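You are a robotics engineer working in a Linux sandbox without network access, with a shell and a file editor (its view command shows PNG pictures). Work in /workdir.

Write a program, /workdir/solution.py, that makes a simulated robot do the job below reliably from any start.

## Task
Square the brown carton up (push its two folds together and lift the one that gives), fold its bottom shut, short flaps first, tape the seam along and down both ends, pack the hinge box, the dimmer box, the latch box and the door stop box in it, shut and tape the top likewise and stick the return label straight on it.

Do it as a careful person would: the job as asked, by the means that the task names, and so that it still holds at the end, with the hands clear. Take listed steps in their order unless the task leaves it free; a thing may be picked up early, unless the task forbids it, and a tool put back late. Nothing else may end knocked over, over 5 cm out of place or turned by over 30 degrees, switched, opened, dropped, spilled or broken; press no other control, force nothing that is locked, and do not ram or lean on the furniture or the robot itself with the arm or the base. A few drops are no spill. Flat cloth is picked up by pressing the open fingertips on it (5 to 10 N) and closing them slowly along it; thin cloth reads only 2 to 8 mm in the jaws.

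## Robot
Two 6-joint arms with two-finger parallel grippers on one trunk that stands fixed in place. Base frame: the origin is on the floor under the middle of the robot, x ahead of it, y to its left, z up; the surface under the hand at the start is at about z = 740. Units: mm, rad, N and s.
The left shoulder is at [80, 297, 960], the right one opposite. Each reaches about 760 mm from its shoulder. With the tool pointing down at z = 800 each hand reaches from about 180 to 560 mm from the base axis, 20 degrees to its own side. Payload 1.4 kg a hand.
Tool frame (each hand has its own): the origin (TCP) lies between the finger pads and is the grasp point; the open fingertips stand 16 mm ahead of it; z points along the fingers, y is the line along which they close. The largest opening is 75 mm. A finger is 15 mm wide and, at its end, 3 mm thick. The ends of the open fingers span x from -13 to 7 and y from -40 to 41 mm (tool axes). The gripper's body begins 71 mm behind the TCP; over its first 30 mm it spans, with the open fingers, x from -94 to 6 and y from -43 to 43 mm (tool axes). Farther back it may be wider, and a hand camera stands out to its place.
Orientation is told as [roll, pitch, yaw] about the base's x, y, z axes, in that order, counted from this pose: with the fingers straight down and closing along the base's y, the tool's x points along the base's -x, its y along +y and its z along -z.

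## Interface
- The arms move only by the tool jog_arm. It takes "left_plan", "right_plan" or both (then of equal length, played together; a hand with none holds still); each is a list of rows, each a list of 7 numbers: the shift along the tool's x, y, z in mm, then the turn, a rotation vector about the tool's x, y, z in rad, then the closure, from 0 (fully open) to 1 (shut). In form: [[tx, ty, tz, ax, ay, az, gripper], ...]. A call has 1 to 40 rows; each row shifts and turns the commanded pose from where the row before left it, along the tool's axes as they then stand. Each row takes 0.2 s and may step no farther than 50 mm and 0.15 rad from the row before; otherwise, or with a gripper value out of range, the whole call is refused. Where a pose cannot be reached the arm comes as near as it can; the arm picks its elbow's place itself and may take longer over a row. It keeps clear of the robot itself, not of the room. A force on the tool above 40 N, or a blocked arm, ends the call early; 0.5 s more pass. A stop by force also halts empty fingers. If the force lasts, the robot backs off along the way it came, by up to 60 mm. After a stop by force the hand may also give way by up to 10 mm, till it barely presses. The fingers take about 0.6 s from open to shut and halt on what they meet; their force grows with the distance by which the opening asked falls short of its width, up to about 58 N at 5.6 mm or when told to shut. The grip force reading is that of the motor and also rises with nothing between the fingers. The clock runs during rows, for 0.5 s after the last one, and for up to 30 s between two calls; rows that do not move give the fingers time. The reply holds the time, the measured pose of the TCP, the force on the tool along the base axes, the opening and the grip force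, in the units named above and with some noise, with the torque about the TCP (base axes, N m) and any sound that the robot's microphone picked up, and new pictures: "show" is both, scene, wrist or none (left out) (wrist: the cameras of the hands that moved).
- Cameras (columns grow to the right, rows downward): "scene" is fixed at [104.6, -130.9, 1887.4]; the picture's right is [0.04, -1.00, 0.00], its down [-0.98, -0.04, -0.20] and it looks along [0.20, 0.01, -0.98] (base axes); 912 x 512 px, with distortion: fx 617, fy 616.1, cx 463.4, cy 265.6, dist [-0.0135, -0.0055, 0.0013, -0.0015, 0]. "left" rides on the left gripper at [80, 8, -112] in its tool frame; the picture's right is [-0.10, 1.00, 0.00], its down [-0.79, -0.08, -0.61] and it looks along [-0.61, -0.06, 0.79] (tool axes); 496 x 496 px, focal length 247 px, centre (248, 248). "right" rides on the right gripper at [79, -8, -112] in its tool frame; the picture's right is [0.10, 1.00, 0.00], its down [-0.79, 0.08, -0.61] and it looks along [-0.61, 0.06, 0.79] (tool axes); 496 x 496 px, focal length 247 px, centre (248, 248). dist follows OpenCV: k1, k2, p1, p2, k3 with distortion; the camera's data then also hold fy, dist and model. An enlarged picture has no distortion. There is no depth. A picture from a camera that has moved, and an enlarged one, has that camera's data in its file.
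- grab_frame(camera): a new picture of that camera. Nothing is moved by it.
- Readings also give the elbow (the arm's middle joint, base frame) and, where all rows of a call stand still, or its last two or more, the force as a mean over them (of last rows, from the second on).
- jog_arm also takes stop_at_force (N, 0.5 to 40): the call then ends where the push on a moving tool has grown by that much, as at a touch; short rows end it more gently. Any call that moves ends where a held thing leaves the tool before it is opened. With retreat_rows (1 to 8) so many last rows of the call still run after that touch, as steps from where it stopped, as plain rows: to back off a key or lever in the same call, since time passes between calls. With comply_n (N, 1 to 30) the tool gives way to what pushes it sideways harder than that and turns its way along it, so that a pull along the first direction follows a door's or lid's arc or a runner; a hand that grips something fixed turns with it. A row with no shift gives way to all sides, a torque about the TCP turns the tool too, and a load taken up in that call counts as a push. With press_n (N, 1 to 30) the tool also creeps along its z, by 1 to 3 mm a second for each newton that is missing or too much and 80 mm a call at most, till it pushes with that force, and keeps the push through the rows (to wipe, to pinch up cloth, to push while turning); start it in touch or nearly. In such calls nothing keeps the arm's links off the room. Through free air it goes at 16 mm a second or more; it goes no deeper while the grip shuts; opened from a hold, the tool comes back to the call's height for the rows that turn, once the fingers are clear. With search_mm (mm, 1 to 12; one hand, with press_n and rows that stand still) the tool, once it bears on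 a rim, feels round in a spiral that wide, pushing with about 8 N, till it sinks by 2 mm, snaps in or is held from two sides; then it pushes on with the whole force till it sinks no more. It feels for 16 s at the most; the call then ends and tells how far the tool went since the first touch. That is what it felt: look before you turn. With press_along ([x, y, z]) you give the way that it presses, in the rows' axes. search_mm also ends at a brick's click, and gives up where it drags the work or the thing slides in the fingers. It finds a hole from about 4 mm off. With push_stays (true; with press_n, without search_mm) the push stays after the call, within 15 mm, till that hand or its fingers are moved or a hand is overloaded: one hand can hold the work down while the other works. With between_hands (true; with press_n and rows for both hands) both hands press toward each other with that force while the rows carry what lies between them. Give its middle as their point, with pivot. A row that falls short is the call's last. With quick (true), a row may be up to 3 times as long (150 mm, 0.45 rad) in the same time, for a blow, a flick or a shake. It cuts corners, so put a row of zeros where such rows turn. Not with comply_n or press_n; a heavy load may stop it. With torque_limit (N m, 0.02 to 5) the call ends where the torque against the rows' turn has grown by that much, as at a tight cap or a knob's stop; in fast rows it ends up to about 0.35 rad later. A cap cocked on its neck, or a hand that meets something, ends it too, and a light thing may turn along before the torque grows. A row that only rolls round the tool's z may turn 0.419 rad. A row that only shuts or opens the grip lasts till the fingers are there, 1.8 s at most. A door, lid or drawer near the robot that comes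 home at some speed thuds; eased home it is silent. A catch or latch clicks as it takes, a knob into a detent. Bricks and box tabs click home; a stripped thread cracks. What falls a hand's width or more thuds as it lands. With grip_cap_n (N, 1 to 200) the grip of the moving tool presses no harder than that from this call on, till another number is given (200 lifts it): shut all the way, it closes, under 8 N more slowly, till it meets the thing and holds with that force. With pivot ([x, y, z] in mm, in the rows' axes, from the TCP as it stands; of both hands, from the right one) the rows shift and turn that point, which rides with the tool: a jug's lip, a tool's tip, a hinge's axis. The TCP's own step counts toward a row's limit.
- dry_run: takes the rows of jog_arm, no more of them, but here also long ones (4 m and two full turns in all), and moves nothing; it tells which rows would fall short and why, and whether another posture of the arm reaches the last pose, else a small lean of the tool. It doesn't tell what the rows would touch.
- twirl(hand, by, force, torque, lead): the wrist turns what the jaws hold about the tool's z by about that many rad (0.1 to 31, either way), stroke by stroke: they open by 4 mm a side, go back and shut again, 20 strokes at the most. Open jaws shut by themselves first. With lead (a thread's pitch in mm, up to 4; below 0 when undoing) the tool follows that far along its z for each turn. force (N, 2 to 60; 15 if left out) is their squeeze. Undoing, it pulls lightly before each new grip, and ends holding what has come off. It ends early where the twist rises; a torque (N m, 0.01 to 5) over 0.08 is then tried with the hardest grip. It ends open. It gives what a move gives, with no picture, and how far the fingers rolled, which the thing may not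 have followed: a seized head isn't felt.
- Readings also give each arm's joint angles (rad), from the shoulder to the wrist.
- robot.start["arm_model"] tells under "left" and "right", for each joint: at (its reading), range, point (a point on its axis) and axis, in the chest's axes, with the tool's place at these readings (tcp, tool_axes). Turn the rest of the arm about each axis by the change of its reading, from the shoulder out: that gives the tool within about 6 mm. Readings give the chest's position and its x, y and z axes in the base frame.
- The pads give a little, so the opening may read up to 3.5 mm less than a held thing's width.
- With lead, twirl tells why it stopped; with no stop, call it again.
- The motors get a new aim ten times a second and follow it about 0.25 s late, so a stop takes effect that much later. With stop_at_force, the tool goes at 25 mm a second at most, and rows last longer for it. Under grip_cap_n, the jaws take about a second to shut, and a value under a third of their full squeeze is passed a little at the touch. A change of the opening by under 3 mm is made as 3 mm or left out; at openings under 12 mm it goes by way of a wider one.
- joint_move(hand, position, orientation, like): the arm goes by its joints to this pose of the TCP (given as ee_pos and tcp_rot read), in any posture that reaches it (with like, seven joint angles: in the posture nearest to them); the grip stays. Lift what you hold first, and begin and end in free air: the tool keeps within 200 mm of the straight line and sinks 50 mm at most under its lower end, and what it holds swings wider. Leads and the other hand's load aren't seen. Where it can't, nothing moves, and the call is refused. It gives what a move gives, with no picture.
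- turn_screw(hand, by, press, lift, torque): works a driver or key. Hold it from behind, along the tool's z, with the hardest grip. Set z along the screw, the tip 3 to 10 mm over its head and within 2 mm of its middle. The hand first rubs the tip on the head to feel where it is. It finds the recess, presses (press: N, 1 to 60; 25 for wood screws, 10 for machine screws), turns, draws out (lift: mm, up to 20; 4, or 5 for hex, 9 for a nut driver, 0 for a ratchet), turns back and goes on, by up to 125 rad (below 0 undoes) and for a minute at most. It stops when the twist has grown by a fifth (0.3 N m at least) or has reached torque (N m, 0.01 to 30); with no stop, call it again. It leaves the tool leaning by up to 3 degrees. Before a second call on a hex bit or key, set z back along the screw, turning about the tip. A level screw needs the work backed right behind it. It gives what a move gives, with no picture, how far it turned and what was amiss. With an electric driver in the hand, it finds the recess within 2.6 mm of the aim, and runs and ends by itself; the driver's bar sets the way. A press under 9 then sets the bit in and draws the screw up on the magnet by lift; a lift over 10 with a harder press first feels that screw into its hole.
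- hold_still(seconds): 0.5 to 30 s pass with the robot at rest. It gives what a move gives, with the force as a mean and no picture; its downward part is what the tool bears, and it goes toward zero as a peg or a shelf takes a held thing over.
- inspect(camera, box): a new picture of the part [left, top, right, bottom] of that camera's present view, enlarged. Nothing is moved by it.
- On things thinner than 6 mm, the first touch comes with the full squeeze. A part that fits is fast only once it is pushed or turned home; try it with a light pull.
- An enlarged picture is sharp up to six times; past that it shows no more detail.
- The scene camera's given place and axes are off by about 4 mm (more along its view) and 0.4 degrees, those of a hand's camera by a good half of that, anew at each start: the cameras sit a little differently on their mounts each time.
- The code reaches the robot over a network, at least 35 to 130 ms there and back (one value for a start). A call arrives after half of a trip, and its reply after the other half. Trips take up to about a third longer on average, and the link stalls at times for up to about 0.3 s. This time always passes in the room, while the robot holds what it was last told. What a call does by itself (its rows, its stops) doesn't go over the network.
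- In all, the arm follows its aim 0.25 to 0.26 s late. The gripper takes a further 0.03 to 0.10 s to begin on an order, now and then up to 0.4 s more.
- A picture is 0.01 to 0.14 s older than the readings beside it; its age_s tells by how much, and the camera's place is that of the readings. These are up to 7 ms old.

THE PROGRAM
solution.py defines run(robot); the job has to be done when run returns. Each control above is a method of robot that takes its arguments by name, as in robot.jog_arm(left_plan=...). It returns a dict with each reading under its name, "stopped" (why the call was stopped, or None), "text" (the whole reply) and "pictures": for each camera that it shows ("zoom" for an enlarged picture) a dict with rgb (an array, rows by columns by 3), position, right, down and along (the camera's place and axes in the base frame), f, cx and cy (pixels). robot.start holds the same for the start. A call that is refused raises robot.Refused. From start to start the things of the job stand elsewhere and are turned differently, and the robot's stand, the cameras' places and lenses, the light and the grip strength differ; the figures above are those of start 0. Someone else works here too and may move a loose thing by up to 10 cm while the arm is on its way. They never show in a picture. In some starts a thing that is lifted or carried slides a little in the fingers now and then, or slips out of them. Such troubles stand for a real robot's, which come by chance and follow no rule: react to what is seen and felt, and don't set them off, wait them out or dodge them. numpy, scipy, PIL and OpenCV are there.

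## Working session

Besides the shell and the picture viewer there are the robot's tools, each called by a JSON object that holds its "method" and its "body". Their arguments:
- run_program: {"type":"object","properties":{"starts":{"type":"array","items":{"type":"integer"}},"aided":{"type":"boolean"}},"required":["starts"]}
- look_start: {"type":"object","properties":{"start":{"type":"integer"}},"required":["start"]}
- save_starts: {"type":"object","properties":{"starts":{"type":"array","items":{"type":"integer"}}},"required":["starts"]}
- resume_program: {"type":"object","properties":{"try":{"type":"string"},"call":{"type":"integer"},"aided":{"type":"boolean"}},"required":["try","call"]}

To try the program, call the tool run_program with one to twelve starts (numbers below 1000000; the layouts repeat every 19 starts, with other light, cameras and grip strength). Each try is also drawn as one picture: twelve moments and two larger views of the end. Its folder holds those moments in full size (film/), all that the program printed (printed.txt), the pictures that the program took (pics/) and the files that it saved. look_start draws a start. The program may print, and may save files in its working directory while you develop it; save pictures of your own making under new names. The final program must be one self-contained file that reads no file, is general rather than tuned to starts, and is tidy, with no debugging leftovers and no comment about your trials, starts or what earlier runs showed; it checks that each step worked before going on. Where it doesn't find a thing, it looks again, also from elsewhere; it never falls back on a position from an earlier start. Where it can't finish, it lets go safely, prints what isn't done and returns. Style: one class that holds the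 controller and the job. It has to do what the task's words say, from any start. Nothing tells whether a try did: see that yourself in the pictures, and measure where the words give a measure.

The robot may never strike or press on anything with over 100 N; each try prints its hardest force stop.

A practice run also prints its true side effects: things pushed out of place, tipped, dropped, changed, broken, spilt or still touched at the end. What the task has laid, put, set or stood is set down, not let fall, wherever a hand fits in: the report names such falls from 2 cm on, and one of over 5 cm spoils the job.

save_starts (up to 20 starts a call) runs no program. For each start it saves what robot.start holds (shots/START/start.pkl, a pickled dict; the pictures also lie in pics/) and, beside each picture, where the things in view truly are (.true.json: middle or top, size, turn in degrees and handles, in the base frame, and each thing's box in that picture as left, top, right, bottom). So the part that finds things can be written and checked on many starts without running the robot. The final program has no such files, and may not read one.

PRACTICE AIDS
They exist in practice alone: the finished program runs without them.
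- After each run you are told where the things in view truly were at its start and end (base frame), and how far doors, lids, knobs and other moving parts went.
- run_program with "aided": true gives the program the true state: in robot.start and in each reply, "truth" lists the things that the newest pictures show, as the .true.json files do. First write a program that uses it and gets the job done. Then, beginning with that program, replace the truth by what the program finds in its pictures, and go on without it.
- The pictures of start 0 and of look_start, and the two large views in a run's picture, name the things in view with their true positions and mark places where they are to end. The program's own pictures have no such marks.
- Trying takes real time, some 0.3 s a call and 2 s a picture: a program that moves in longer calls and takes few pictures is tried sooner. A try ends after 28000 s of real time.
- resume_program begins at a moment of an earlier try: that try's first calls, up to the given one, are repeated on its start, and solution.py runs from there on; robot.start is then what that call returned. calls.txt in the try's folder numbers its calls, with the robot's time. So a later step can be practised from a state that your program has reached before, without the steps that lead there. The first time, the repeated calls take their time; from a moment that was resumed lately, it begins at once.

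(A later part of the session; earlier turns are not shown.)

```bash
cd /workdir && cat src/00_geometry.py src/05_space.py src/10_motion.py
```

```text
import re
from itertools import product

import cv2
import numpy as np
from scipy import sparse
from scipy.optimize import least_squares
from scipy.spatial.distance import cdist
from scipy.spatial.transform import Rotation

HANDS = ("left", "right")
SIDE = {"left": 1, "right": -1}
OTHER = {"left": "right", "right": "left"}
DOWN = np.diag([-1.0, 1.0, -1.0])
UP = np.array([0.0, 0.0, 1.0])
LIMITS = np.array([[-2.58309, 3.01942], [-1.53589, 2.05949], [0.03491, 3.05433],
                   [-1.53589, 1.53589], [0.03491, 3.10669], [-2.05949, 2.05949]])
STIFFNESS = np.array([80.0, 80.0, 80.0, 10.5, 10.5, 10.0])  # N m / rad
TABLE = 740.0


def vec(*v):
    return np.array(v[0] if len(v) == 1 else v, float)


def unit(v):
    v = np.asarray(v, float)
    return v / np.linalg.norm(v, axis=-1, keepdims=True)


def norm(v):
    return np.linalg.norm(v, axis=-1)


def rot(v):
    """Rotation matrix of a rotation vector."""
    return cv2.Rodrigues(np.asarray(v, float))[0]


def log(R):
    return Rotation.from_matrix(R).as_rotvec()


def rx(deg):
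    return rot([np.radians(deg), 0, 0])


def ry(deg):
    return rot([0, np.radians(deg), 0])


def rz(deg):
    return rot([0, 0, np.radians(deg)])


def sin(deg):
    return np.sin(np.radians(deg))


def cos(deg):
    return np.cos(np.radians(deg))


def heading(v):
    return np.degrees(np.arctan2(v[1], v[0]))


def wrap(deg, period=360.0):
    return (deg + period / 2) % period - period / 2


def axes(z, x=None, y=None):
    """Tool axes with z as given and x (or y) as near as can be to the one given."""
    z = unit(z)
    if x is None:
        x = np.cross(y, z)
    x = unit(vec(x) - z * np.dot(x, z))
    return np.column_stack([x, np.cross(z, x), z])


def pointing(bearing, dip, roll=0.0):
    """Tool axes with the fingers toward a bearing, dipped below the level and rolled (0: camera underneath)."""
    return rz(bearing) @ ry(dip - 90) @ DOWN @ rz(roll)


class Pose:
    """A rigid placement: origin p and axes R. As a hand's goal it may hold a push (force, and torque about p)."""

    def __init__(self, p=(0, 0, 0), R=np.eye(3), push=np.zeros(6)):
        self.p, self.R, self.push = vec(p), vec(R), push

    def __call__(self, *points):
        return vec(*points) @ self.R.T + self.p

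    def __matmul__(self, other):
        return Pose(self(other.p), self.R @ other.R)

    def __add__(self, shift):
        return Pose(self.p + vec(shift), self.R, self.push)

    def __sub__(self, shift):
        return self + -vec(shift)

    def inv(self):
        return Pose(-self.R.T @ self.p, self.R.T)

    def ahead(self, mm):
        return Pose(self(0, 0, mm), self.R)

    def pushing(self, force, point=None):
        lever = np.zeros(3) if point is None else (vec(point) - self.p) / 1000
        return Pose(self.p, self.R, np.r_[force, np.cross(lever, force)])

    def toward(self, other, t):
        return Pose(self.p + t * (other.p - self.p), self.R @ rot(t * log(self.R.T @ other.R)),
                    self.push + t * (other.push - self.push))

    def yaw(self):
        return heading(self.R[:, 0])


def tip_at(point, R):
    """The tool's pose with its fingertips at a point."""
    return Pose(point, R).ahead(-16)


def forward(hand, q):
    """The tool's pose at these joint angles."""
    s = SIDE[hand]
    fore = q[1] + q[2] - np.pi / 2
    pitch = fore + q[3]
    r = 20 + 264 * np.sin(q[1]) + 245 * np.cos(fore) + 60 * np.sin(fore) + 74 * np.cos(pitch)
    z = 264 * np.cos(q[1]) - 245 * np.sin(fore) + 60 * np.cos(fore) - 74 * np.sin(pitch)
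    base = rot([0, 0, -s * q[0]])
    R = base @ rot([0, pitch - np.pi / 2, 0]) @ rot([s * (q[4] - np.pi / 2), 0, 0]) @ DOWN @ rot([0, 0, -s * q[5]])
    return Pose(vec(60, 300 * s, 960) + base @ vec(r, 0, z) + R @ vec(44, 0, 166.25), R)


def inverse(hand, pose):
    """Joint angles for a tool pose, and the least room to a limit in degrees (below 0: out of reach)."""
    s = SIDE[hand]
    d = pose(-44, 0, -166.25) - vec(60, 300 * s, 960)
    azimuth = np.arctan2(d[1], d[0])
    local = rot([0, 0, -azimuth]) @ pose.R
    pitch = np.arctan2(-local[2, 2], local[0, 2])
    pitch += 2 * np.pi * (pitch < -2.0)
    lean = np.arcsin(np.clip(local[1, 2], -1, 1))
    u, v = np.hypot(d[0], d[1]) - 20 - 74 * np.cos(pitch), d[2] + 74 * np.sin(pitch)
    upper, fore, span = 264.0, np.hypot(245, 60), np.hypot(u, v)
    bend = np.arccos(np.clip((span ** 2 - upper ** 2 - fore ** 2) / (2 * upper * fore), -1, 1))
    shoulder = np.arctan2(u, v) - np.arctan2(fore * np.sin(bend), upper + fore * np.cos(bend))
    elbow = bend + np.arctan2(60, 245)
    rest = (rot([0, pitch - np.pi / 2, 0]) @ rot([lean, 0, 0]) @ DOWN).T @ local
    q = vec(-s * azimuth, shoulder, elbow, pitch - shoulder - elbow + np.pi / 2, np.pi / 2 + s * lean,
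            -s * np.arctan2(rest[1, 0], rest[0, 0]))
    room = np.degrees(np.minimum(q - LIMITS[:, 0], LIMITS[:, 1] - q)).min()
    return q, min(room, upper + fore - span)


def jacobian(hand, q):
    """Tool speed (m) and spin for each joint's speed."""
    a = forward(hand, q)
    columns = []
    for step in np.eye(6) * 1e-5:
        b = forward(hand, q + step)
        spin = b.R @ a.R.T
        columns.append(np.r_[(b.p - a.p) / 1000, spin[2, 1], spin[0, 2], spin[1, 0]] / 1e-5)
    return np.column_stack(columns)


class View:
    """A picture with the place and lens of its camera."""

    def __init__(self, name, picture):
        self.name, self.rgb = name, picture["rgb"]
        R = np.column_stack([picture[k] for k in ("right", "down", "along")])
        self.told = self.pose = Pose(picture["position"], Rotation.from_matrix(R).as_matrix())
        self.f = vec(picture["f"], picture.get("fy") or picture["f"])
        self.c = vec(picture["cx"], picture["cy"])
        self.dist = None if picture.get("dist") is None else vec(picture["dist"])
        self.size = vec(self.rgb.shape[1], self.rgb.shape[0])

    def project(self, points):
        """Pixels (from the picture's corner) of points; those behind the camera land far outside."""
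        d = (np.asarray(points, float) - self.pose.p) @ self.pose.R
        depth = np.maximum(d[..., 2], 1e-3)
        x, y = np.clip(d[..., 0] / depth, -50, 50), np.clip(d[..., 1] / depth, -50, 50)
        if self.dist is not None:
            k1, k2, p1, p2, k3 = self.dist
            r2 = np.minimum(x * x + y * y, 2.0)
            k = 1 + r2 * (k1 + r2 * (k2 + r2 * k3))
            x, y = x * k + 2 * p1 * x * y + p2 * (r2 + 2 * x * x), y * k + p1 * (r2 + 2 * y * y) + 2 * p2 * x * y
        return np.stack([x, y], -1) * self.f + self.c

    def rays(self, pixels):
        """Unit rays through pixels, in the camera's axes."""
        xy = (np.atleast_2d(pixels) - self.c) / self.f
        if self.dist is not None:
            xy = cv2.undistortPoints(xy[:, None], np.eye(3), self.dist)[:, 0]
        return unit(np.c_[xy, np.ones(len(xy))])

    def on_plane(self, pixels, point, normal=(0, 0, 1)):
        d = self.rays(pixels) @ self.pose.R.T
        return self.pose.p + d * ((vec(point) - self.pose.p) @ vec(normal) / (d @ vec(normal)))[:, None]

    def sample(self, pixels, image=None):
        uv = (pixels - 0.5).astype(np.float32)
        return cv2.remap(self.rgb if image is None else image, uv[..., 0], uv[..., 1], cv2.INTER_LINEAR)

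    def inside(self, pixels, border=2):
        return ((pixels > border) & (pixels < self.size - border)).all(-1)


class Failed(Exception):
    """A step of the job could not be done."""



class Block:
    """A box-shaped obstacle: the pose of its middle and its size."""

    def __init__(self, pose, size):
        self.pose, self.size = pose, vec(size)


def chain(a, b, count):
    """Balls (x, y, z, radius) in a row."""
    return np.linspace(a, b, count)


FINGER = np.vstack([chain((4, 1.5, 13, 3), (3, 3, -6, 4), 4), chain((-5, 1.5, 13, 3), (-17, 3, -6, 4), 4),
                    chain((1, 5, -16, 6), (-3, 11, -50, 11), 4), chain((-28, 5, -16, 6), (-84, 11, -52, 11), 6),
                    chain((-18, 8, -32, 9), (-44, 11, -50, 11), 2)])
PALM = np.vstack([chain((-80, y, -76, 19), (0, y, -76, 19), 4) for y in (-28, 0, 28)]
                 + [chain((-44, 0, -108, 31), (-44, 0, -166, 34), 3), chain((0, 0, -122, 9), (66, 0, -122, 9), 5),
                    [(89, 0, -122, 23)]])


def placed(pose, balls):
    return np.c_[pose(balls[:, :3]), balls[:, 3]]


def arm_balls(hand, q, opening, held=None):
    """Balls that cover the fingers, the hand, the arm and what it holds."""
    tool = forward(hand, q)
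    finger = FINGER + (0, opening / 2, 0, 0)
    out, up = vec(np.cos(q[0]), -SIDE[hand] * np.sin(q[0]), 0), vec(0, 0, 1)
    fore = q[1] + q[2] - np.pi / 2
    along, over = [(out * np.cos(a) - up * np.sin(a)) for a in (fore + q[3], fore + q[3] - np.pi / 2)]
    shoulder = vec(60, 300 * SIDE[hand], 960) + 20 * out
    elbow = shoulder + 264 * (out * np.sin(q[1]) + up * np.cos(q[1]))
    wrist = tool(-44, 0, -166.25)
    joint = wrist - 74 * along
    return np.vstack([placed(tool, np.vstack([finger, finger * (1, -1, 1, 1), PALM] + ([] if held is None else [held]))),
                      [np.r_[wrist + 50 * over, 42], np.r_[wrist - 40 * along + 35 * over, 32]],
                      chain(np.r_[joint, 42], np.r_[joint - 245 * (out * np.cos(fore) - up * np.sin(fore)), 44], 6),
                      chain(np.r_[elbow, 52], np.r_[0.5 * (elbow + shoulder), 46], 3)])


def distance(balls, blocks):
    """The least gap between balls and blocks."""
    if not blocks:
        return 999.0
    local = (balls[None, :, :3] - vec([b.pose.p for b in blocks])[:, None]) @ vec([b.pose.R for b in blocks])
    beyond = np.abs(local) - vec([b.size for b in blocks])[:, None] / 2
    return (norm(np.maximum(beyond, 0)) + np.minimum(beyond.max(2), 0) - balls[:, 3]).min()


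def ball_distance(a, b):
    return (cdist(a[:, :3], b[:, :3]) - a[:, 3:] - b[:, 3]).min()


class Carton:
    """The carton: the pose of its middle (x across, y along the seam, z toward the upper end), how square it is
    (90 degrees) and how far its flaps are folded in, in the order +y, -y (short), +x, -x (long)."""

    WIDTH, LENGTH, BOARD, FLAP, SHORT, LONG = 174.0, 243.2, 3.5, 85.0, 47.0, 50.5
    HALF = vec(WIDTH + BOARD, LENGTH + BOARD, 2 * LONG + BOARD) / 2

    def __init__(self, pose, square=90.0, upper=(0, 0, 0, 0), lower=(0, 0, 0, 0)):
        self.pose, self.square, self.upper, self.lower = pose, square, vec(upper), vec(lower)

    def wall(self, k):
        """The pose of a wall's middle (x outward), its width and half its height."""
        side = 1 - 2 * (k % 2)
        if k < 2:
            return self.pose @ Pose((0, side * self.LENGTH / 2, 0), rz(self.square - 90 + side * 90)), self.WIDTH, self.SHORT
        middle = side * self.WIDTH / 2 * vec(sin(self.square), -cos(self.square), 0)
        return self.pose @ Pose(middle, rz(90 - side * 90)), self.LENGTH, self.LONG

    def flap(self, k, end=1, angle=None):
        """The pose of a flap's hinge: x out of its outer face, z from the hinge to its edge."""
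        wall, _, half = self.wall(k)
        angle = (self.upper if end > 0 else self.lower)[k] if angle is None else angle
        return wall @ Pose((0, 0, end * half), rx(90 - 90 * end) @ ry(-angle))

    def blocks(self):
        """The four walls, the upper flaps and the lower flaps."""
        walls = [self.wall(k) for k in range(4)]
        return ([Block(pose, (self.BOARD, width, 2 * half)) for pose, width, half in walls]
                + [Block(self.flap(k, end).ahead(self.FLAP / 2), (self.BOARD, 160 if k < 2 else 240, self.FLAP))
                   for end in (1, -1) for k in range(4)])


class Gun:
    """The tape gun. Its frame lies in the roller: x away from the handle, y to the roll's side, z up when it lies."""

    WEIGHT, MIDDLE, ROLLER, HEIGHT = 3.4, vec(-125, 45, 0), 12.0, TABLE + 29
    FOREHAND = Pose((-205, 34, -3), ry(-25) @ DOWN)
    BACKHAND = Pose((-184, 34, -3), ry(-15) @ rz(180) @ DOWN)
    BALLS = np.vstack([chain((-280, 34, 0, 16), (-176, 34, 0, 16), 6), chain((0, 0, -16, 13), (0, 0, 16, 13), 3), [(-35, 20, 0, 27)],
                       [(-107 + 27 * cos(a), 60 + 27 * sin(a), 0, 29) for a in range(0, 360, 60)]])

    @staticmethod
    def blocks(place):
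        return [Block(place @ Pose(middle), size) for middle, size in
                (((-230, 34, 0), (128, 24, 30)), ((-107, 60, 0), (104, 104, 58)), ((-22, 10, 0), (68, 44, 54)))]

    @staticmethod
    def upright(tilt):
        """Its axes when it is drawn along +y with the handle leaning ahead."""
        return rx(-tilt) @ vec((0, 0, -1), (0, -1, 0), (-1, 0, 0))


class Job:
    """The controller of the two arms and the packing job."""

    def __init__(self, robot):
        self.robot = robot
        self.last = robot.start
        self.offset = {h: np.zeros(6) for h in HANDS}
        self.lens_error = {c: Pose() for c in HANDS + ("scene",)}
        self.mount = {h: self.read(h).inv() @ View(h, robot.start["pictures"][h]).told for h in HANDS}
        self.sent = {h: self.read(h) for h in HANDS}
        self.goal = dict(self.sent)
        self.load = {h: None for h in HANDS}
        self.grip = {h: 0.0 for h in HANDS}
        self.held = {h: None for h in HANDS}
        self.extra = {h: np.zeros(3) for h in HANDS}
        self.point = {h: vec(0, 0, 16) for h in HANDS}
        self.things = {}
        self.carton = None

    # ---- poses: "read" is what the motors tell, all others are corrected by the joint offsets

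    def read(self, hand):
        return Pose(self.last[hand + "_ee_pos"], Rotation.from_euler("xyz", self.last[hand + "_tcp_rot"]).as_matrix() @ DOWN)

    def corrected(self, hand, pose):
        return forward(hand, inverse(hand, pose)[0] + self.offset[hand])

    def at(self, hand):
        return self.corrected(hand, self.read(hand))

    def aim(self, hand):
        return self.goal[hand]

    def give(self, hand, pose):
        """How far the soft joints yield to the pose's push and to the weight in the hand."""
        push = pose.push
        if self.load[hand] is not None:
            weight, middle = self.load[hand]
            push = push + pose.pushing((0, 0, weight), pose(middle)).push
        return jacobian(hand, inverse(hand, pose)[0]).T @ push / STIFFNESS if push.any() else np.zeros(6)

    def spring(self, hand, point):
        """The arm's stiffness (N/mm, a matrix) at a point that rides with the tool."""
        pose = self.aim(hand)
        J = vec([pose.pushing(f, point).push for f in np.eye(3)]) @ jacobian(hand, inverse(hand, pose)[0])
        return np.linalg.inv(1000 * (J / STIFFNESS) @ J.T + 0.3 * np.eye(3))

    def room(self, hand, pose):
        """Least distance to a joint limit (degrees) or to the end of the reach (mm)."""
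        q, room = inverse(hand, pose)
        q = q - self.offset[hand]
        return min(room + 3 * (room > 3), np.degrees(np.minimum(q - LIMITS[:, 0], LIMITS[:, 1] - q)).min())

    def force(self, hand):
        return vec(self.last[hand + "_force"])

    def width(self, hand):
        return float(self.last[hand + "_grip_width"])

    # ---- motion

    def row(self, hand, pose, closure):
        """The row that leads from the pose last sent to this one."""
        self.goal[hand], self.grip[hand] = pose, closure
        q = inverse(hand, pose)[0] - self.offset[hand] + self.give(hand, pose)
        step = self.sent[hand].inv() @ forward(hand, np.clip(q, LIMITS[:, 0] + 0.005, LIMITS[:, 1] - 0.005))
        shift, turn = step.p, log(step.R)
        scale = 1 / max(1.0, norm(shift) / 49.5, norm(turn) / 0.149)
        self.sent[hand] = self.sent[hand] @ Pose(shift * scale, rot(turn * scale))
        return [round(float(v), 6) for v in np.r_[shift * scale, turn * scale, closure]]

    def play(self, plans, **options):
        """Play lists of (pose, closure), one a row. Returns False if the motion was stopped or fell short."""
        count, first = max(len(plan) for plan in plans.values()), 0
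        while first < count:
            rows, passed = {hand: [] for hand in plans}, {hand: [] for hand in plans}
            for (hand, plan), i in product(plans.items(), range(first, min(count, first + 40))):
                rows[hand].append(self.row(hand, *plan[min(i, len(plan) - 1)]))
                passed[hand].append((self.sent[hand], self.goal[hand]))
            self.last = self.robot.jog_arm(**{hand + "_plan": rows[hand] for hand in plans}, **options)
            short = dict(re.findall(r"(left|right) hand out of reach[^:]*: row (\d+)", self.last["text"]))
            if not self.last["stopped"] and not short:
                first += 40
                continue
            for hand in HANDS:
                if self.last["stopped"] or hand in short:
                    self.sent[hand], self.goal[hand] = self.read(hand), self.at(hand)
                elif hand in plans:
                    self.sent[hand], self.goal[hand] = passed[hand][int(short[OTHER[hand]]) - 1]
            slip = re.search(r"row (\d+).*held thing left", self.last["stopped"] or "")
            if not slip or any(self.held[hand] is not None for hand in plans):
                return False
            first += max(1, int(slip[1]))  # card that yields between the fingers is no lost load
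        return True

    def move(self, left=None, right=None, speed=150.0, spin=35.0, grip=None, rest=0, joints=False, **options):
        """Move through poses on straight lines (or by the joints), at mm/s and degrees/s."""
        ways = {h: w if isinstance(w, list) else [w] for h, w in (("left", left), ("right", right)) if w is not None}
        now = {h: self.aim(h) for h in ways}
        closure = {h: self.grip[h] if grip is None else grip.get(h, self.grip[h]) if isinstance(grip, dict) else grip for h in ways}
        plans = {h: [] for h in ways}
        for i in range(max(len(w) for w in ways.values())):
            goal = {h: w[min(i, len(w) - 1)] for h, w in ways.items()}
            seconds = 0.0
            for h in ways:
                probe = [self.between(h, now[h], goal[h], t, joints) for t in np.linspace(0, 1, 7 if joints else 2)]
                seconds = max(seconds, norm(goal[h].push[:3] - now[h].push[:3]) / 10)
                for a, b in zip(probe, probe[1:]):
                    part = max(norm(b.p - a.p) / speed, np.degrees(norm(log(a.R.T @ b.R))) / spin)
                    seconds = max(seconds, part * (len(probe) - 1))
            count = max(1, int(np.ceil(seconds / 0.2 - 0.05)))
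            for h in ways:
                plans[h] += [(self.between(h, now[h], goal[h], k / count, joints), closure[h]) for k in range(1, count + 1)]
            now = goal
        return self.play({h: plan + plan[-1:] * rest for h, plan in plans.items()}, **options)

    @staticmethod
    def between(hand, a, b, t, joints):
        if not joints:
            return a.toward(b, t)
        pose = forward(hand, (1 - t) * inverse(hand, a)[0] + t * inverse(hand, b)[0])
        return Pose(pose.p, pose.R, a.push + t * (b.push - a.push))

    def go(self, hand, way, **options):
        return self.move(**{hand: way}, **options)

    def jaws(self, hand, opening, rest=3, **options):
        """Set the opening in mm."""
        return self.go(hand, self.aim(hand), grip=float(np.clip(1 - opening / 75, 0, 1)), rest=rest, **options)

    def settle(self, within=0.8, tries=3, **goals):
        """Move to poses in free air, and take out what the joints' friction leaves over."""
        sent = dict(goals)
        self.move(**sent, speed=60, rest=1)
        for _ in range(tries):
            misses = {h: goals[h].p - self.at(h).p for h in goals}
            if max(norm(m) for m in misses.values()) < within:
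                break
            sent = {h: sent[h] + 0.8 * np.clip(misses[h], -8, 8) for h in goals}
            self.move(**sent, speed=60, rest=1)
        return {h: sent[h].p - goals[h].p for h in goals}


    def firm(self, cap=7.0, free=None, **options):
        """One short move in contact. What it falls short by adds to the push of the next, which makes the arms stiff.
        Along a hand's free direction the push stays as given."""
        goals = {h: options.pop(h) for h in HANDS if h in options}
        pushed = {h: Pose(g.p, g.R, g.push + g.pushing(self.extra[h], g(self.point[h])).push) for h, g in goals.items()}
        done = self.move(**pushed, **{"speed": 60, **options})
        for hand, goal in goals.items():
            point = goal(self.point[hand])
            keep = np.eye(3) - (np.outer(free[hand], free[hand]) if free and hand in free else 0)
            more = keep @ self.spring(hand, point) @ keep @ (point - self.at(hand)(self.point[hand]))
            extra = self.extra[hand] + 0.6 * more
            self.extra[hand] = extra * min(1.0, cap / (norm(extra) + 1e-6))
        return done

    def ease(self, *hands):
        for hand in hands or HANDS:
            self.extra[hand] = np.zeros(3)

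    @staticmethod
    def need(condition, trouble):
        if not condition:
            raise Failed(trouble)

    def on_track(self, *hands, within=18.0):
        for hand in hands:
            point = self.point[hand]
            self.need(norm(self.at(hand)(point) - self.aim(hand)(point)) < within, "the %s hand was held back" % hand)
```

```bash
cd /workdir && cat src/12_planning.py src/20_calibration.py src/40_turning.py
```

```text
    # ---- keeping clear of things

    def blocks(self, *without):
        found = {"table": [Block(Pose((0, 0, TABLE - 50)), (4000, 4000, 100))],
                 "trunk": [Block(Pose((-20, 0, 885)), (360, 820, 30)), Block(Pose((-50, 0, 1400)), (70, 70, 1000))],
                 "carton": self.carton.blocks() if self.carton else [], **self.things}
        return [block for name, blocks in found.items() if name not in without for block in blocks]

    def balls(self, hand, pose=None, opening=None):
        q = pose if isinstance(pose, np.ndarray) else inverse(hand, pose or self.aim(hand))[0]
        if opening is None:
            opening = max(self.width(hand), 75 * (1 - self.grip[hand]))
        return arm_balls(hand, q, opening, self.held[hand])

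    def rate(self, hand, way, blocks, opening=None, other=None, touching=0, enough=15.0, beat=-999.0):
        """The least of joint room (degrees) and clearance (mm) along a way. Blocks may be given pose by pose."""
        worst = enough
        for pose in way:
            worst = min(worst, self.room(hand, pose))
            if worst <= beat:
                return worst
        for i, pose in enumerate(way):
            balls = self.balls(hand, pose, opening)
            if touching:
                balls = balls[norm(balls[:, :3] - pose(0, 0, 16)) > touching]
            worst = min(worst, distance(balls, blocks[i] if isinstance(blocks[0], list) else blocks),
                        999 if other is None else ball_distance(balls, other) - 18)
            if worst <= beat:
                break
        return worst

    def choose(self, hand, make, options, blocks, opening=None, other=None, touching=0, enough=15.0, least=0.0, what="the work"):
        """The first of the options whose way is rated high enough, or else the best."""
        best, rating = None, -999.0
        for option in options:
            this = self.rate(hand, make(*option), blocks, opening, other, touching, enough, rating)
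            if this > rating:
                best, rating = option, this
            if rating >= enough:
                break
        if rating < least:
            raise Failed("the %s hand has no room for %s" % (hand, what))
        return best

    def route(self, hand, goal, blocks, opening=None):
        """Joint angles to pass through on a free way to the goal (two random trees, then short cuts)."""
        other = self.balls(OTHER[hand])
        ends = [inverse(hand, pose)[0] for pose in (self.aim(hand), goal)]
        low, high = LIMITS[:, 0] + self.offset[hand] + 0.04, LIMITS[:, 1] + self.offset[hand] - 0.04

        def gap(balls):
            return min(distance(balls, blocks), ball_distance(balls, other) - 18)

        end_balls = [self.balls(hand, q, opening) for q in ends]
        end_gaps = [gap(balls) - 2 for balls in end_balls]

        def free(a, b):
            t = 0.0
            while t < 1:
                balls = self.balls(hand, a + t * (b - a), opening)
                needed = min([20.0] + [g + 0.1 * norm(balls - e).max() for g, e in zip(end_gaps, end_balls)])
                spare = gap(balls) - needed
                if spare < 0:
                    return False
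                t += (0.8 * spare + 6) / (100 * norm(self.balls(hand, a + (t + 0.01) * (b - a), opening) - balls).max() + 1e-6)
            return True

        if free(*ends):
            return ends[1:]
        random = np.random.default_rng(0)
        trees = [[[q]] for q in ends]
        for attempt in range(1500):
            own, far = trees[attempt % 2], trees[1 - attempt % 2]
            wish = ends[0] + random.uniform(0, 1, 6) * (ends[1] - ends[0]) + random.normal(0, 0.3 + attempt / 2000, 6)
            branch = min(own, key=lambda b: norm(b[-1] - wish))
            step = np.clip(wish, low, high) - branch[-1]
            q = branch[-1] + step * min(1.0, random.uniform(0.1, 0.9) / norm(step))
            if not free(q, branch[-1]):
                continue
            own.append(branch + [q])
            meeting = min(far, key=lambda b: norm(b[-1] - q))
            if free(q, meeting[-1]):
                path = (own[-1] + meeting[::-1])[::1 - 2 * (attempt % 2)]
                for _ in range(40):
                    i, j = sorted(random.choice(len(path) - 1, 2, replace=False))
                    a, b = [path[k] + random.uniform() * (path[k + 1] - path[k]) for k in (i, j)]
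                    if free(a, b):
                        path = path[:i + 1] + [a, b] + path[j + 1:]
                corners = [0]
                while corners[-1] < len(path) - 1:
                    i = corners[-1]
                    corners.append(next(j for j in range(len(path) - 1, i, -1) if j == i + 1 or free(path[i], path[j])))
                return [path[i] for i in corners[1:]]
        raise Failed("no free way for the %s arm" % hand)

    def travel(self, hand, goal, opening=None, blocks=None, speed=220.0):
        """Bring a hand to a pose through free air, around what stands in the way."""
        widest = None if opening is None else max(opening, self.width(hand))
        way = [forward(hand, q) for q in self.route(hand, goal, self.blocks() if blocks is None else blocks, widest)]
        if not self.go(hand, [pose for pose in way for _ in range(2)], joints=True, speed=speed, spin=40,
                       grip=None if opening is None else 1 - opening / 75):
            raise Failed("the %s arm met something on its way" % hand)


    def travel_both(self, **goals):
        """Bring both hands to their (pose, opening), in an order in which neither is in the other's way."""
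        gaps = {h: ball_distance(self.balls(h, *goals[h]), self.balls(OTHER[h])) for h in HANDS}
        first = max(HANDS, key=gaps.get)
        if gaps[first] < 35:
            self.park(OTHER[first])
        for hand in (first, OTHER[first]):
            self.travel(hand, *goals[hand])
    # ---- cameras and self-calibration

    def place_view(self, view):
        """Give a view the corrected place of its camera."""
        if view.name == "scene":
            view.pose = view.told @ self.lens_error["scene"]
        else:
            view.tool = self.corrected(view.name, view.told @ self.mount[view.name].inv())
            view.pose = view.tool @ self.mount[view.name] @ self.lens_error[view.name]
        return view

    def look(self, camera, box=None):
        if box is None:
            picture = self.robot.grab_frame(camera=camera)["pictures"][camera]
        else:
            picture = self.robot.inspect(camera=camera, box=[int(v) for v in box])["pictures"]["zoom"]
        view = self.place_view(View(camera, picture))
        view.opening = None if camera == "scene" else self.width(camera)
        return view

    @staticmethod
    def features(view):
        """SIFT features of a picture and of slanted copies of it, so that far-apart views match."""
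        gray = cv2.cvtColor(view.rgb, cv2.COLOR_RGB2GRAY)
        mask = np.full(gray.shape, 255, np.uint8)
        if view.name != "scene":
            outline = [(240, 200), (258, 200), (330, 315), (405, 340), (405, 420), (355, 496), (140, 496), (90, 420),
                       (90, 340), (168, 315)]
            cv2.fillPoly(mask, [np.int32(outline * view.size / 496)], 0)
        sift = cv2.SIFT_create(nfeatures=900 if view.name != "scene" else 2000, contrastThreshold=0.015)
        places, marks = [np.zeros((0, 2))], [np.zeros((0, 128), np.float32)]
        for squeeze, angle in ((1, 0), (1.8, 0), (1.8, 45), (1.8, 90), (1.8, 135)):
            M = 1.3 * np.diag([1 / squeeze, 1]) @ rz(angle)[:2, :2]
            corners = vec([(0, 0), (1, 0), (0, 1), (1, 1)]) * view.size @ M.T
            warp, size = np.c_[M, -corners.min(0)], tuple(int(v) for v in np.ptp(corners, axis=0))
            keys, marked = sift.detectAndCompute(cv2.warpAffine(gray, warp, size, flags=cv2.INTER_CUBIC),
                                                 cv2.erode(cv2.warpAffine(mask, warp, size), np.ones((9, 9))))
            if keys:
                places.append((vec([k.pt for k in keys]) - 0.25 - warp[:, 2]) @ np.linalg.inv(M).T + 0.5)
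                marks.append(np.sqrt(marked / marked.sum(1, keepdims=True)))
        return np.vstack(places), np.vstack(marks)

    def match_views(self, views):
        """Pairs of rays that meet in one point: both views' numbers and both rays."""
        found = [self.features(v) for v in views]
        pairs = []
        for i, (places_i, marks_i) in enumerate(found):
            for j, (places_j, marks_j) in enumerate(found[:i]):
                if views[i].name == views[j].name == "scene" or min(len(places_i), len(places_j)) < 20:
                    continue
                likeness = marks_i @ marks_j.T
                best = likeness.argmax(1)
                top = likeness[np.arange(len(best)), best]
                keep = np.flatnonzero((top > 0.88) & (top >= likeness.max(0)[best]))
                elsewhere = np.abs(places_j[None] - places_j[best[keep]][:, None]).max(2) > 5
                second = np.where(elsewhere, likeness[keep], 0).max(1)
                keep = keep[1 - top[keep] < 0.56 * (1 - second)]
                if len(keep) >= 8:
                    pairs.append(np.c_[np.tile([i, j], (len(keep), 1)), views[i].rays(places_i[keep]),
                                       views[j].rays(places_j[best[keep]])])
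        if not pairs:
            raise Failed("the cameras see nothing in common")
        pairs = np.vstack(pairs)
        return pairs[:, 0].astype(int), pairs[:, 1].astype(int), pairs[:, 2:5], pairs[:, 5:8]

    def calibrate(self, views):
        """Find the joint offsets and camera mounts with which the rays of matched features meet."""
        first, second, rays_a, rays_b = self.match_views(views)
        n = len(views)
        lens = np.r_[[0.005] * 3, [2.0] * 3]
        arm = np.r_[np.radians([1.5, 0.6, 0.6, 2.5, 2.5, 3.0]), lens]
        play = np.r_[[0.0015] * 3, [0.5] * 3]
        spread = np.r_[arm, arm, [0.007] * 3, [4.0] * 3,
                       np.ravel([play * (0.02 if v.name == "scene" else 1) for v in views])]

        def cameras(x):
            for k, hand in enumerate(HANDS):
                self.offset[hand] = x[12 * k:12 * k + 6].copy()
            for name, k in (("left", 6), ("right", 18), ("scene", 24)):
                self.lens_error[name] = Pose(x[k + 3:k + 6], rot(x[k:k + 3]))
            return [self.place_view(v).pose for v in views]

        x = np.zeros(len(spread))
        for scale in [0.06] * 3 + [0.025] * 3 + [0.01] * 4 + [0.004] * 4 + [0.002] * 6:
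            chain = np.c_[np.zeros((6 * n, 30)), np.eye(6 * n)]
            moved = [cameras(x + np.eye(len(x))[k] * spread * 0.01) for k in range(30)]
            poses = cameras(x)
            for k in range(30):
                chain[:, k] = np.ravel([np.r_[log(b.R @ a.R.T), b.p - a.p] for a, b in zip(poses, moved[k])]) / (0.01 * spread[k])
            own = x[30:].reshape(n, 6)
            R = vec([rot(d[:3]) @ pose.R for d, pose in zip(own, poses)])
            P = vec([pose.p for pose in poses]) + own[:, 3:]
            a, b = np.einsum("nij,nj->ni", R[first], rays_a), np.einsum("nij,nj->ni", R[second], rays_b)
            length = norm(P[second] - P[first])[:, None]
            t = (P[second] - P[first]) / length
            normal = np.cross(a, b)
            miss = (normal * t).sum(1)
            lever = np.hypot(norm(np.cross(b, t)), norm(np.cross(t, a))) + 1e-6
            weight = (lever > 0.2) / (1 + (miss / lever / scale) ** 2) / (lever * scale * 2)
            slide = (normal - t * miss[:, None]) / length
            values = np.c_[np.cross(a, np.cross(b, t)), -slide, np.cross(b, np.cross(t, a)), slide] * weight[:, None]
            columns = np.c_[6 * first[:, None] + np.arange(6), 6 * second[:, None] + np.arange(6)]
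            J = sparse.csr_matrix((values.ravel(), (np.repeat(np.arange(len(miss)), 12), columns.ravel())),
                                  shape=(len(miss), 6 * n))
            x -= np.linalg.solve(chain.T @ (J.T @ J).toarray() @ chain + np.diag(spread ** -2.0),
                                 chain.T @ (J.T @ (miss * weight)) + x / spread ** 2)
        cameras(x)
        self.goal = {h: self.corrected(h, self.sent[h]) for h in HANDS}
        good = np.abs(miss / lever) < 0.003
        return good.sum(), good.mean()

    def survey(self):
        """Look over the table from several postures with both hands, and calibrate on those pictures."""
        postures = [((230, 430, 1030), (0, -25, 0)), ((400, 400, 940), (-55, -35, 10)), ((330, 170, 1060), (25, -35, -20)),
                    ((400, 150, 910), (65, -5, 0)), ((210, 190, 960), (-25, -25, 25)), ((340, 330, 1010), (15, -10, -30)),
                    ((250, 500, 990), (-20, -10, 0))]
        views = []
        self.move(**{h: Pose(np.maximum(self.aim(h).p, (-999, -999, 980)), self.aim(h).R) for h in HANDS}, grip=1.0)
        for (x, y, z), (yaw, pitch, roll) in postures:
            goals = {h: Pose((x, s * y, z), rz(s * yaw) @ rx(s * roll) @ ry(pitch) @ DOWN) for h, s in SIDE.items()}
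            self.move(**goals, joints=True, speed=220, spin=40, rest=2)
            views += [self.look(h) for h in HANDS]
        views.append(self.look("scene"))
        count, share = self.calibrate(views)
        if count < 500 or share < 0.4:
            raise Failed("the cameras could not be calibrated")
        return views

    # ---- turning the carton

    def park(self, hand):
        side = SIDE[hand]
        self.travel(hand, Pose((290, side * 340, 1050), pointing(-side * 45, 60)))

    def stand_up(self, spot, height):
        """Take the lying carton by the near flap of its roof and rock it over its far edge onto its far end."""
        carton = self.carton
        pinch = vec(Carton.WIDTH / 2, 0, Carton.LONG + 68)
        foot = vec(-Carton.HALF[0], 0, -height)
        reach = pinch - foot
        poise = np.degrees(np.arctan2(reach[2], reach[0]))
        start = Pose(carton.flap(2)(0, 0, 68), rz(heading(-carton.pose.R[:, 2])))

        def pose(turn, roll, dip, steep, tilt):
            rise = ry(tilt - 90) @ reach
            carried = np.clip((tilt - 25) / (poise - 25), 0, 1)
            place = start.toward(spot @ Pose((foot[0] + max(rise[0], 0), 0, 0)), carried)
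            R = place.R @ ry(np.clip(tilt + 8, dip, steep)) @ pointing(turn, 0, roll)
            return Pose(np.r_[place.p[:2], TABLE + rise[2]], R).ahead(-7)

        def way(*option):
            return [pose(*option, 0).ahead(-45)] + [pose(*option, t) for t in (0, 25, 42, poise, 75, 90)]

        hand, others = "right", self.blocks("carton")
        self.park("left")
        options = [(turn, roll, dip, steep) for dip, steep, turn, roll in product((24, 30, 36), (60, 52), (0, 15, -15, 30), (90, -90))]
        option = self.choose(hand, way, options, others, 34, enough=8, what="standing the carton up")
        self.travel(hand, way(*option)[0], 34)
        self.go(hand, pose(*option, 0), speed=60, rest=1)
        self.jaws(hand, 0)
        if self.width(hand) < 1.5:
            raise Failed("the flap was missed")
        self.go(hand, [pose(*option, t) for t in np.linspace(5, poise + 6, 12)], speed=90)
        self.go(hand, [pose(*option, t) for t in np.linspace(poise + 6, 80, 4)], speed=70, grip=1 - 15 / 75)
        self.go(hand, [pose(*option, t) for t in (85, 90)], speed=50, grip=1 - 24 / 75, rest=2)
        self.go(hand, [pose(*option, 90), pose(*option, 90).ahead(-25) + (0, 0, 25)], speed=60, grip=0.4)
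        self.carton = Carton(Pose(np.r_[spot.p[:2], TABLE + height], spot.R), carton.square, carton.upper, carton.lower)
```

```bash
cd /workdir && cat src/45_folding.py src/50_taping.py dev/e13.py dev/b.py dev/mock.py dev/lib.py dev/mont.py
```

```text
    # ---- flaps

    @staticmethod
    def astride(hand, wall, lean, cant=0.0):
        """Tool axes that point down a wall and close across it, the wrist leaning toward the shoulder."""
        along = wall.R[:, 1] * np.sign(wall.R[:, 1] @ (wall.p - vec(60, 300 * SIDE[hand], 0)))
        return rot(wall.R[:, 1] * np.radians(cant)) @ pointing(heading(along), 90 - lean)

    def hold_flap(self, hand, k, places):
        """Pinch a standing flap at one of these places along the seam."""
        wall, flap = self.carton.wall(k)[0], self.carton.flap(k)

        def way(lean, y):
            grasp = Pose(flap(0, 0, 74) + self.carton.pose.R[:, 1] * y, self.astride(hand, wall, lean))
            return [grasp + (0, 0, 45), grasp]

        option = self.choose(hand, way, product((20, 30, 38, 10), places), self.blocks(), 50, enough=8, what="holding a flap")
        above, grasp = way(*option)
        self.travel(hand, above, 50)
        self.go(hand, grasp, speed=70)
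        self.jaws(hand, 0)
        if self.width(hand) < 1.0:
            raise Failed("the flap was missed")

    def let_go(self, hand, opening=40, rise=50):
        self.jaws(hand, opening, rest=1)
        self.go(hand, self.aim(hand) + (0, 0, rise), speed=100)

    def take_ends(self, spot):
        """Pinch both short flaps and set the carton square on a spot."""
        square, grasps = Carton(spot), {}
        for k, hand in enumerate(HANDS):
            def way(lean):
                poses = [Pose(c.flap(k)(0, SIDE[hand] * 27, 74), self.astride(hand, c.wall(k)[0], lean)) for c in (self.carton, square)]
                return [poses[0] + (0, 0, 40)] + poses

            grasps[hand] = way(*self.choose(hand, way, product((20, 28, 36, 44)), self.blocks("carton"), 55, enough=6,
                                            what="taking a short flap"))
        self.travel_both(**{h: (grasps[h][0], 55) for h in HANDS})
        self.move(**{h: grasps[h][1] for h in HANDS}, speed=70)
        self.move(**{h: grasps[h][1] for h in HANDS}, grip=1.0, rest=3)
        if min(self.width(h) for h in HANDS) < 1.0:
            raise Failed("a short flap was missed")
        self.move(**{h: grasps[h][2] for h in HANDS}, speed=60, rest=1)
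        self.carton.pose, self.carton.square = spot, 90.0

    def tuck(self, hand, k, tight):
        """Push a pinched short flap in and press it against its wall, so that it springs back no farther than shut."""
        wall = self.carton.wall(k)[0]

        def pose(lean, inward, up, push=0.0, opening=0.0):
            """A pad's end at a point off the hinge: the outer pad's, or with an opening below 0 the inner one's."""
            point = wall(-inward, SIDE[hand] * 27, Carton.SHORT + up)
            goal = tip_at(point - wall.R[:, 0] * opening / 2, self.astride(hand, wall, lean))
            return goal.pushing(wall.R @ unit((-up, 0, -inward)) * push, point)

        def way(lean):
            return [pose(lean, 46, 58, 0, -62), pose(lean, 46, 5, 3.5, -62), pose(lean, 42, -22, 3.5, -62), pose(lean, 2, -24)]

        blocks = self.blocks("carton") + self.carton.blocks()[6:8]
        lean, = self.choose(hand, way, product((10, 18, 26, 32)), blocks, 62, self.balls(OTHER[hand]), enough=5, least=-8,
                            what="folding a short flap")
        other = OTHER[hand]
        hold = Pose(self.aim(other).p, self.aim(other).R)
        for angle in (5, 12, 20, 30, 42, 55, 70, 85, 100, 114):
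            opening = min(4 + angle, 36)
            goal = pose(lean, 60 * sin(angle), 60 * cos(angle), min(4.0, angle / 4), opening)
            self.firm(**{hand: goal, other: hold.pushing(-goal.push[:3] * (1, 1, 0) - 5 * UP)}, free={other: UP},
                      grip={hand: 1 - opening / 75})
            self.note("push", angle)
        self.ease()
        above, level, deep, pinch = way(lean)
        self.move(**{hand: [pose(lean, 48, 60, 0, 62), above, level, deep], other: hold}, speed=90, grip={hand: 1 - 62 / 75})
        self.note("deep")
        self.play({hand: [(deep.toward(pinch, t), 1 - (62 - 50 * t) / 75) for t in np.linspace(0.2, 1 if tight else .7, 5)]})
        self.note("tuck")
        if tight:
            self.jaws(hand, 0, rest=4, grip_cap_n=25)
        self.carton.upper[k] = 90

    def keel(self, cant):
        """The shut right fingers with their long back edge level on both short flaps."""
        R = self.carton.pose.R @ rz(90) @ rx(cant) @ pointing(0, 50, 180)
        return Pose(self.carton.pose(-22, 52, Carton.SHORT + 1) - R @ vec(-8, 0, 16), R)

    def on_side(self, k, y, R, angle, opening=0.0, push=0.0, slant=0.0):
        """The outer pad's end on a long flap, pushing down on it at a slant toward the seam."""
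        side = 1 - 2 * (k % 2)
        point = self.carton.flap(k, 1, angle)(min(opening, 2), side * y, 66)
        outward = R[:, 1] * np.sign(side * R[:, 1] @ self.carton.pose.R[:, 0])
        force = self.carton.pose.R @ ry(side * slant) @ UP * -push
        return tip_at(point - outward * opening / 2, R).pushing(force, point)

    def pin(self, y, lean=30):
        """The left hand's open fingertips on both long flaps, either side of the seam."""
        return tip_at(self.carton.pose(0, y, Carton.HALF[2] + 3), self.carton.pose.R @ pointing(-90, 90 - lean))

    def fold_sides(self):
        carton, around = self.carton, self.blocks("carton")

        def far(lean, angle, tilt, *push):
            return self.on_side(2, 94, carton.pose.R @ ry(-tilt) @ pointing(-90, 90 - lean), angle, *push)

        def near(lean, cant, angle, *push):
            return self.on_side(3, -35, self.astride("right", carton.wall(3)[0], lean, cant), angle, *push)

        cant, = self.choose("right", lambda cant: [self.keel(cant) + up * UP for up in (100, 0)], product((0, -8, -14)),
                            around + carton.blocks()[6:8], 0, enough=4, least=-8, what="the short flaps")
        lean, = self.choose("left", lambda lean: [far(lean, *a) for a in ((0, 0), (42, 42), (90, 0))], product((42, 36, 30, 24)),
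                            around, 20, enough=6, what="the far flap")
        keel = self.keel(cant)
        self.travel("left", far(lean, 0, 0) + 45 * UP, 50)
        self.go("left", far(lean, 0, 0), speed=70)
        self.jaws("left", 0, grip_cap_n=200)
        if self.width("left") < 1.0:
            raise Failed("a long flap was missed")
        self.travel("right", keel + 100 * UP, 0)
        self.go("right", [keel + 15 * UP, keel.pushing(-3 * UP, keel(-50, 0, -20))], speed=70)
        self.go("left", [far(lean, angle, angle, 0, 9, 8) for angle in range(0, 43, 6)], speed=60, spin=25)
        self.note("far")
        self.go("right", [keel + 15 * UP, keel + 95 * UP])
        carton.upper[2] = 42
        option = self.choose("right", lambda *o: [near(o[0], 25, 0).ahead(-40)] + [near(*o, a, 30) for a in (0, 45, 90)],
                             product((25, 15, 35), (6, 12)), around, 40, self.balls("left"), enough=6, what="the near flap")
        hold = near(*option, 0)
        self.travel("right", near(option[0], 25, 0).ahead(-40), 50)
        self.go("right", hold, speed=70)
        self.jaws("right", 0, grip_cap_n=200)
        for angle, tilt, opening in ((42, 42, 0), (46, 42, 16), (52, 36, 30), (60, 26, 36), (70, 14, 36), (80, 0, 36), (90, -10, 36), (91, -10, 36), (91, -10, 0)):
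            goal = far(lean, angle, tilt, opening, 8, 0.85 * (90 - angle))
            self.firm(left=goal, right=hold.pushing(-goal.push[:3] * (0.7, 0.7, 0) - 4 * UP), grip={"left": 1 - opening / 75},
                      free={"right": UP})
            self.note("far", angle)
            self.on_track("left")
        self.ease()
        carton.upper[2], hold = 90, far(lean, 90, -10) + 3 * UP
        self.move(left=hold.pushing(-20 * UP, hold(0, 0, 16)), right=near(*option, 0))
        for angle in (0, 8, 16, 26, 38, 50, 64, 78, 90, 90):
            opening = 36
            goal = near(*option, angle, opening, min(8, 2 + angle / 8), 0.85 * (90 - angle))
            self.firm(right=goal, left=hold.pushing(-goal.push[:3] * (0.6, 0.6, 0) - 20 * UP, hold(0, 0, 16)),
                      grip={"right": 1 - opening / 75}, free={"left": UP})
            self.note("near", angle)
            self.on_track("left", "right")
        self.ease()
        self.go("left", far(lean, 90, -10, 0, 8))
        self.go("left", far(lean, 90, -10, 44, 8), grip=1 - 44 / 75, speed=50, rest=1)
        self.move(left=far(lean, 90, 0, 44).pushing(-18 * UP, carton.pose(0, 94, 52)), right=self.aim("right").ahead(0) + 60 * UP, speed=60)
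        self.note("pin")
        carton.upper[2:] = 90

    # ---- the tape gun

    def take_gun(self, grasp):
        """Grip the lying gun's handle and lift it."""
        goal = self.gun @ grasp
        self.travel("right", goal + 60 * UP, 55)
        self.settle(right=goal)
        self.jaws("right", 0, grip_cap_n=200)
        self.need(15 < self.width("right") < 26, "the tape gun's handle was missed")
        self.hold = self.gun.inv() @ self.at("right")
        self.hold.p[1] = grasp.p[1]
        self.load["right"], self.held["right"] = (Gun.WEIGHT, self.hold.inv()(Gun.MIDDLE)), placed(self.hold.inv(), Gun.BALLS)
        self.things.pop("gun", None)
        self.go("right", goal + 70 * UP, speed=80)

    def lay_gun(self, place):
        goal = place @ self.hold
        self.travel("right", goal + 70 * UP)
        self.go("right", [goal + 10 * UP, goal], speed=50, rest=1)
        self.load["right"] = self.held["right"] = None
        self.go("right", goal, rest=2)
        self.let_go("right", 55, 70)
        self.gun, self.things["gun"] = place, Gun.blocks(place)
def run(robot):
    s=Dev(robot); c=s.carton; s.verbose=1
    s.gun=s.G0=gun_frame({'red tape gun':dict(centre=(379,-271,769),yaw=3)}); true_gun(s)
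    s.take_gun(Gun.FOREHAND); s.lay_gun(Pose((385,-225,Gun.HEIGHT),rz(72)))
    true_gun(s)
    s.check('ready')
    s.take_gun(Gun.BACKHAND)
    if not MOCK: standing(s); P(c.pose.p,c.pose.yaw())
    s.travel('right',c.pose@Pose((0,-160,20),Gun.upright(5))@s.hold); s.note('start'); s.snap('start',at=c.pose(0,-120,30),r=120); s.snap('startl','left')
    s.check('start')
#!/usr/bin/env python3
"""b.py exp.py [checkpoint.pk]  -> /workdir/solution.py (dev build)"""
import sys,glob,base64,zlib,ast,pickle
src=''.join(open(f).read() for f in sorted(glob.glob('/workdir/src/[0-8]*.py')))
st=base64.b64encode(zlib.compress(open(sys.argv[2],'rb').read())).decode() if len(sys.argv)>2 else ''
out=src+open('/workdir/dev/harness.py').read()+open('/workdir/dev/x_common.py').read()+'STATE=%r\n'%st+open(sys.argv[1]).read()
ast.parse(out); open('/workdir/solution.py','w').write(out)
if st: print('resume at call',pickle.load(open(sys.argv[2],'rb'))['ncall'])
if st and '-n' not in sys.argv:
    import subprocess; sys.stdout.flush(); subprocess.run(['python3','/workdir/dev/mock.py']+sys.argv[2:])
"""kinematic dry run of solution.py: mock.py checkpoint"""
import sys,os,glob,pickle,io,contextlib,traceback
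ck=os.path.abspath(sys.argv[1]); os.makedirs('/tmp/mock',exist_ok=True); os.chdir('/tmp/mock')
exec(open('/workdir/solution.py').read())
d=dec(pickle.load(open(ck,'rb'))); truth={}
for f in sorted(glob.glob(os.path.dirname(ck)+'/t[0-9]*.pk')):
    if int(f.split('/t')[-1][:-3])<=d['ncall']: truth.update({t['name']:t for t in pickle.load(open(f,'rb')) or []})
st=pickle.load(open('/workdir/shots/%d/start.pkl'%(int(os.path.dirname(ck).split('start')[-1])%19),'rb'))
class Mock:
    Refused=ValueError
    def __init__(s): s.pose=dict(d['sent']); s.state=dict(d['last'],truth=list(truth.values()),stopped=None,text=''); s.start=dict(s.state)
    def jog_arm(s,**k):
        for h in HANDS:
            for r in k.get(h+'_plan',[]): s.pose[h]=s.pose[h]@Pose(r[:3],rot(r[3:6])); s.state[h+'_grip_width']=max(3,75*(1-r[6]))
            s.state[h+'_ee_pos']=list(s.pose[h].p); s.state[h+'_tcp_rot']=list(Rotation.from_matrix(s.pose[h].R@DOWN).as_euler('xyz'))
        s.state['time']+=.5+.2*max(len(k.get(h+'_plan',[])) for h in HANDS); return dict(s.state)
    def hold_still(s,**k): return dict(s.state)
    def grab_frame(s,camera): return dict(text='',pictures={camera:st['pictures'][camera]})
    def inspect(s,camera,box): return dict(text='',pictures={'zoom':st['pictures'][camera]})
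o=io.StringIO(); m=Mock(); MOCK=True
try:
    with contextlib.redirect_stdout(o): run(m)
except Exception: print(''.join(traceback.format_exc().splitlines(True)[-12:]))
print(''.join(l for l in o.getvalue().splitlines(True) if '!!' in l or l.startswith('#') or '-v' in sys.argv),end='')
print('mock: %.0f s'%(m.state['time']-m.start['time']))
import glob,sys,json
exec(''.join(open(f).read() for f in sorted(glob.glob('/workdir/src/[0-8]*.py')))+open('/workdir/dev/harness.py').read())
def loadview(run,n):
    v=View.__new__(View); v.__dict__.update(dec(pickle.load(open(f'/workdir/runs/{run}/v{n:03d}.pk','rb')))); v.rgb=cv2.imread(f'/workdir/runs/{run}/v{n:03d}.png')[...,::-1].copy(); return v
def loadtruth(run,n): return {t['name'].replace('brown carton ',''):t for t in pickle.load(open(f'/workdir/runs/{run}/t{n:03d}.pk','rb')) or []}
def viewlist(run): return sorted(int(f.split('/v')[-1][:-3]) for f in glob.glob(f'/workdir/runs/{run}/v[0-9]*.pk'))
def loadjob(run,ck):
    j=Job.__new__(Job); j.__dict__.update(dec(pickle.load(open(f'/workdir/runs/{run}/ck_{ck}.pk','rb')))); return j
def alltruth(s):
    T={}
    for c in ('scene','left','right'):
        for t in json.load(open(f'/workdir/shots/{s%19}/pics/000_{c}.true.json'))['things']: T[t['name'].replace('brown carton ','')]=t
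    return T
def poly(im,v,Pts,col=(0,255,255),closed=True,k=1):
    Pts=vec(Pts)
    if closed: Pts=np.vstack([Pts,Pts[:1]])
    for a,b in zip(Pts[:-1],Pts[1:]):
        Q=a+(b-a)*np.linspace(0,1,12)[:,None]; Q=Q[(Q-v.pose.p)@v.pose.R[:,2]>10]
        if len(Q)>1: cv2.polylines(im,[np.round((v.project(Q)*k-.5)*16).astype(np.int32)],False,col,1,cv2.LINE_AA,4)
def rect(v,o,ex,ey,xr,yr,sc,grid=None):
    X,Y=np.meshgrid(np.arange(xr[0],xr[1],1/sc),np.arange(yr[1],yr[0],-1/sc))
    im=v.sample(v.project(vec(o)+X[...,None]*vec(ex)+Y[...,None]*vec(ey)))
    if grid:
        g=im.copy()
        for x in range(int(np.ceil(xr[0]/grid)*grid),int(xr[1]),grid):
            u=int((x-xr[0])*sc); cv2.line(g,(u,0),(u,g.shape[0]),(0,255,255),1); cv2.putText(im,str(x),(u+2,12),0,.35,(255,255,0),1)
        for y in range(int(np.ceil(yr[0]/grid)*grid),int(yr[1]),grid):
            w=int((yr[1]-y)*sc); cv2.line(g,(0,w),(g.shape[1],w),(0,255,255),1); cv2.putText(im,str(y),(2,w-2),0,.35,(255,255,0),1)
        im=cv2.addWeighted(im,.75,g,.25,0)
    return im
def save(im,f='/tmp/m.png'): Image.fromarray(im).save(f)
def tile(ims,cols,w=None):
    if w: ims=[cv2.resize(i,(w,int(i.shape[0]*w/i.shape[1])),interpolation=cv2.INTER_AREA) for i in ims]
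    h=max(i.shape[0] for i in ims);w=max(i.shape[1] for i in ims)
    ims=[np.pad(i,((0,h-i.shape[0]),(0,w-i.shape[1]),(0,0))) for i in ims]; ims+=[ims[0]*0]*(-len(ims)%cols)
    save(np.vstack([np.hstack(ims[i:i+cols]) for i in range(0,len(ims),cols)]))
import sys
from PIL import Image,ImageDraw
cols=int(sys.argv[1]); w=int(sys.argv[2]); fs=sys.argv[3:]
ims=[Image.open(f).convert('RGB') for f in fs]
ims=[i.resize((w,int(i.height*w/i.width)),Image.LANCZOS) for i in ims]
rows=[ims[i:i+cols] for i in range(0,len(ims),cols)]
hs=[max(i.height for i in r) for r in rows]
W=Image.new('RGB',(w*cols,sum(hs))); y=0;k=0
for r,h in zip(rows,hs):
    for j,i in enumerate(r):
        W.paste(i,(j*w,y)); d=ImageDraw.Draw(W); t=fs[k].split('/')[-1][:-4]; d.rectangle([j*w,y,j*w+6*len(t)+4,y+12],fill='black'); d.text((j*w+2,y),t,fill='yellow'); k+=1
    y+=h
W.save('/tmp/m.png')
```

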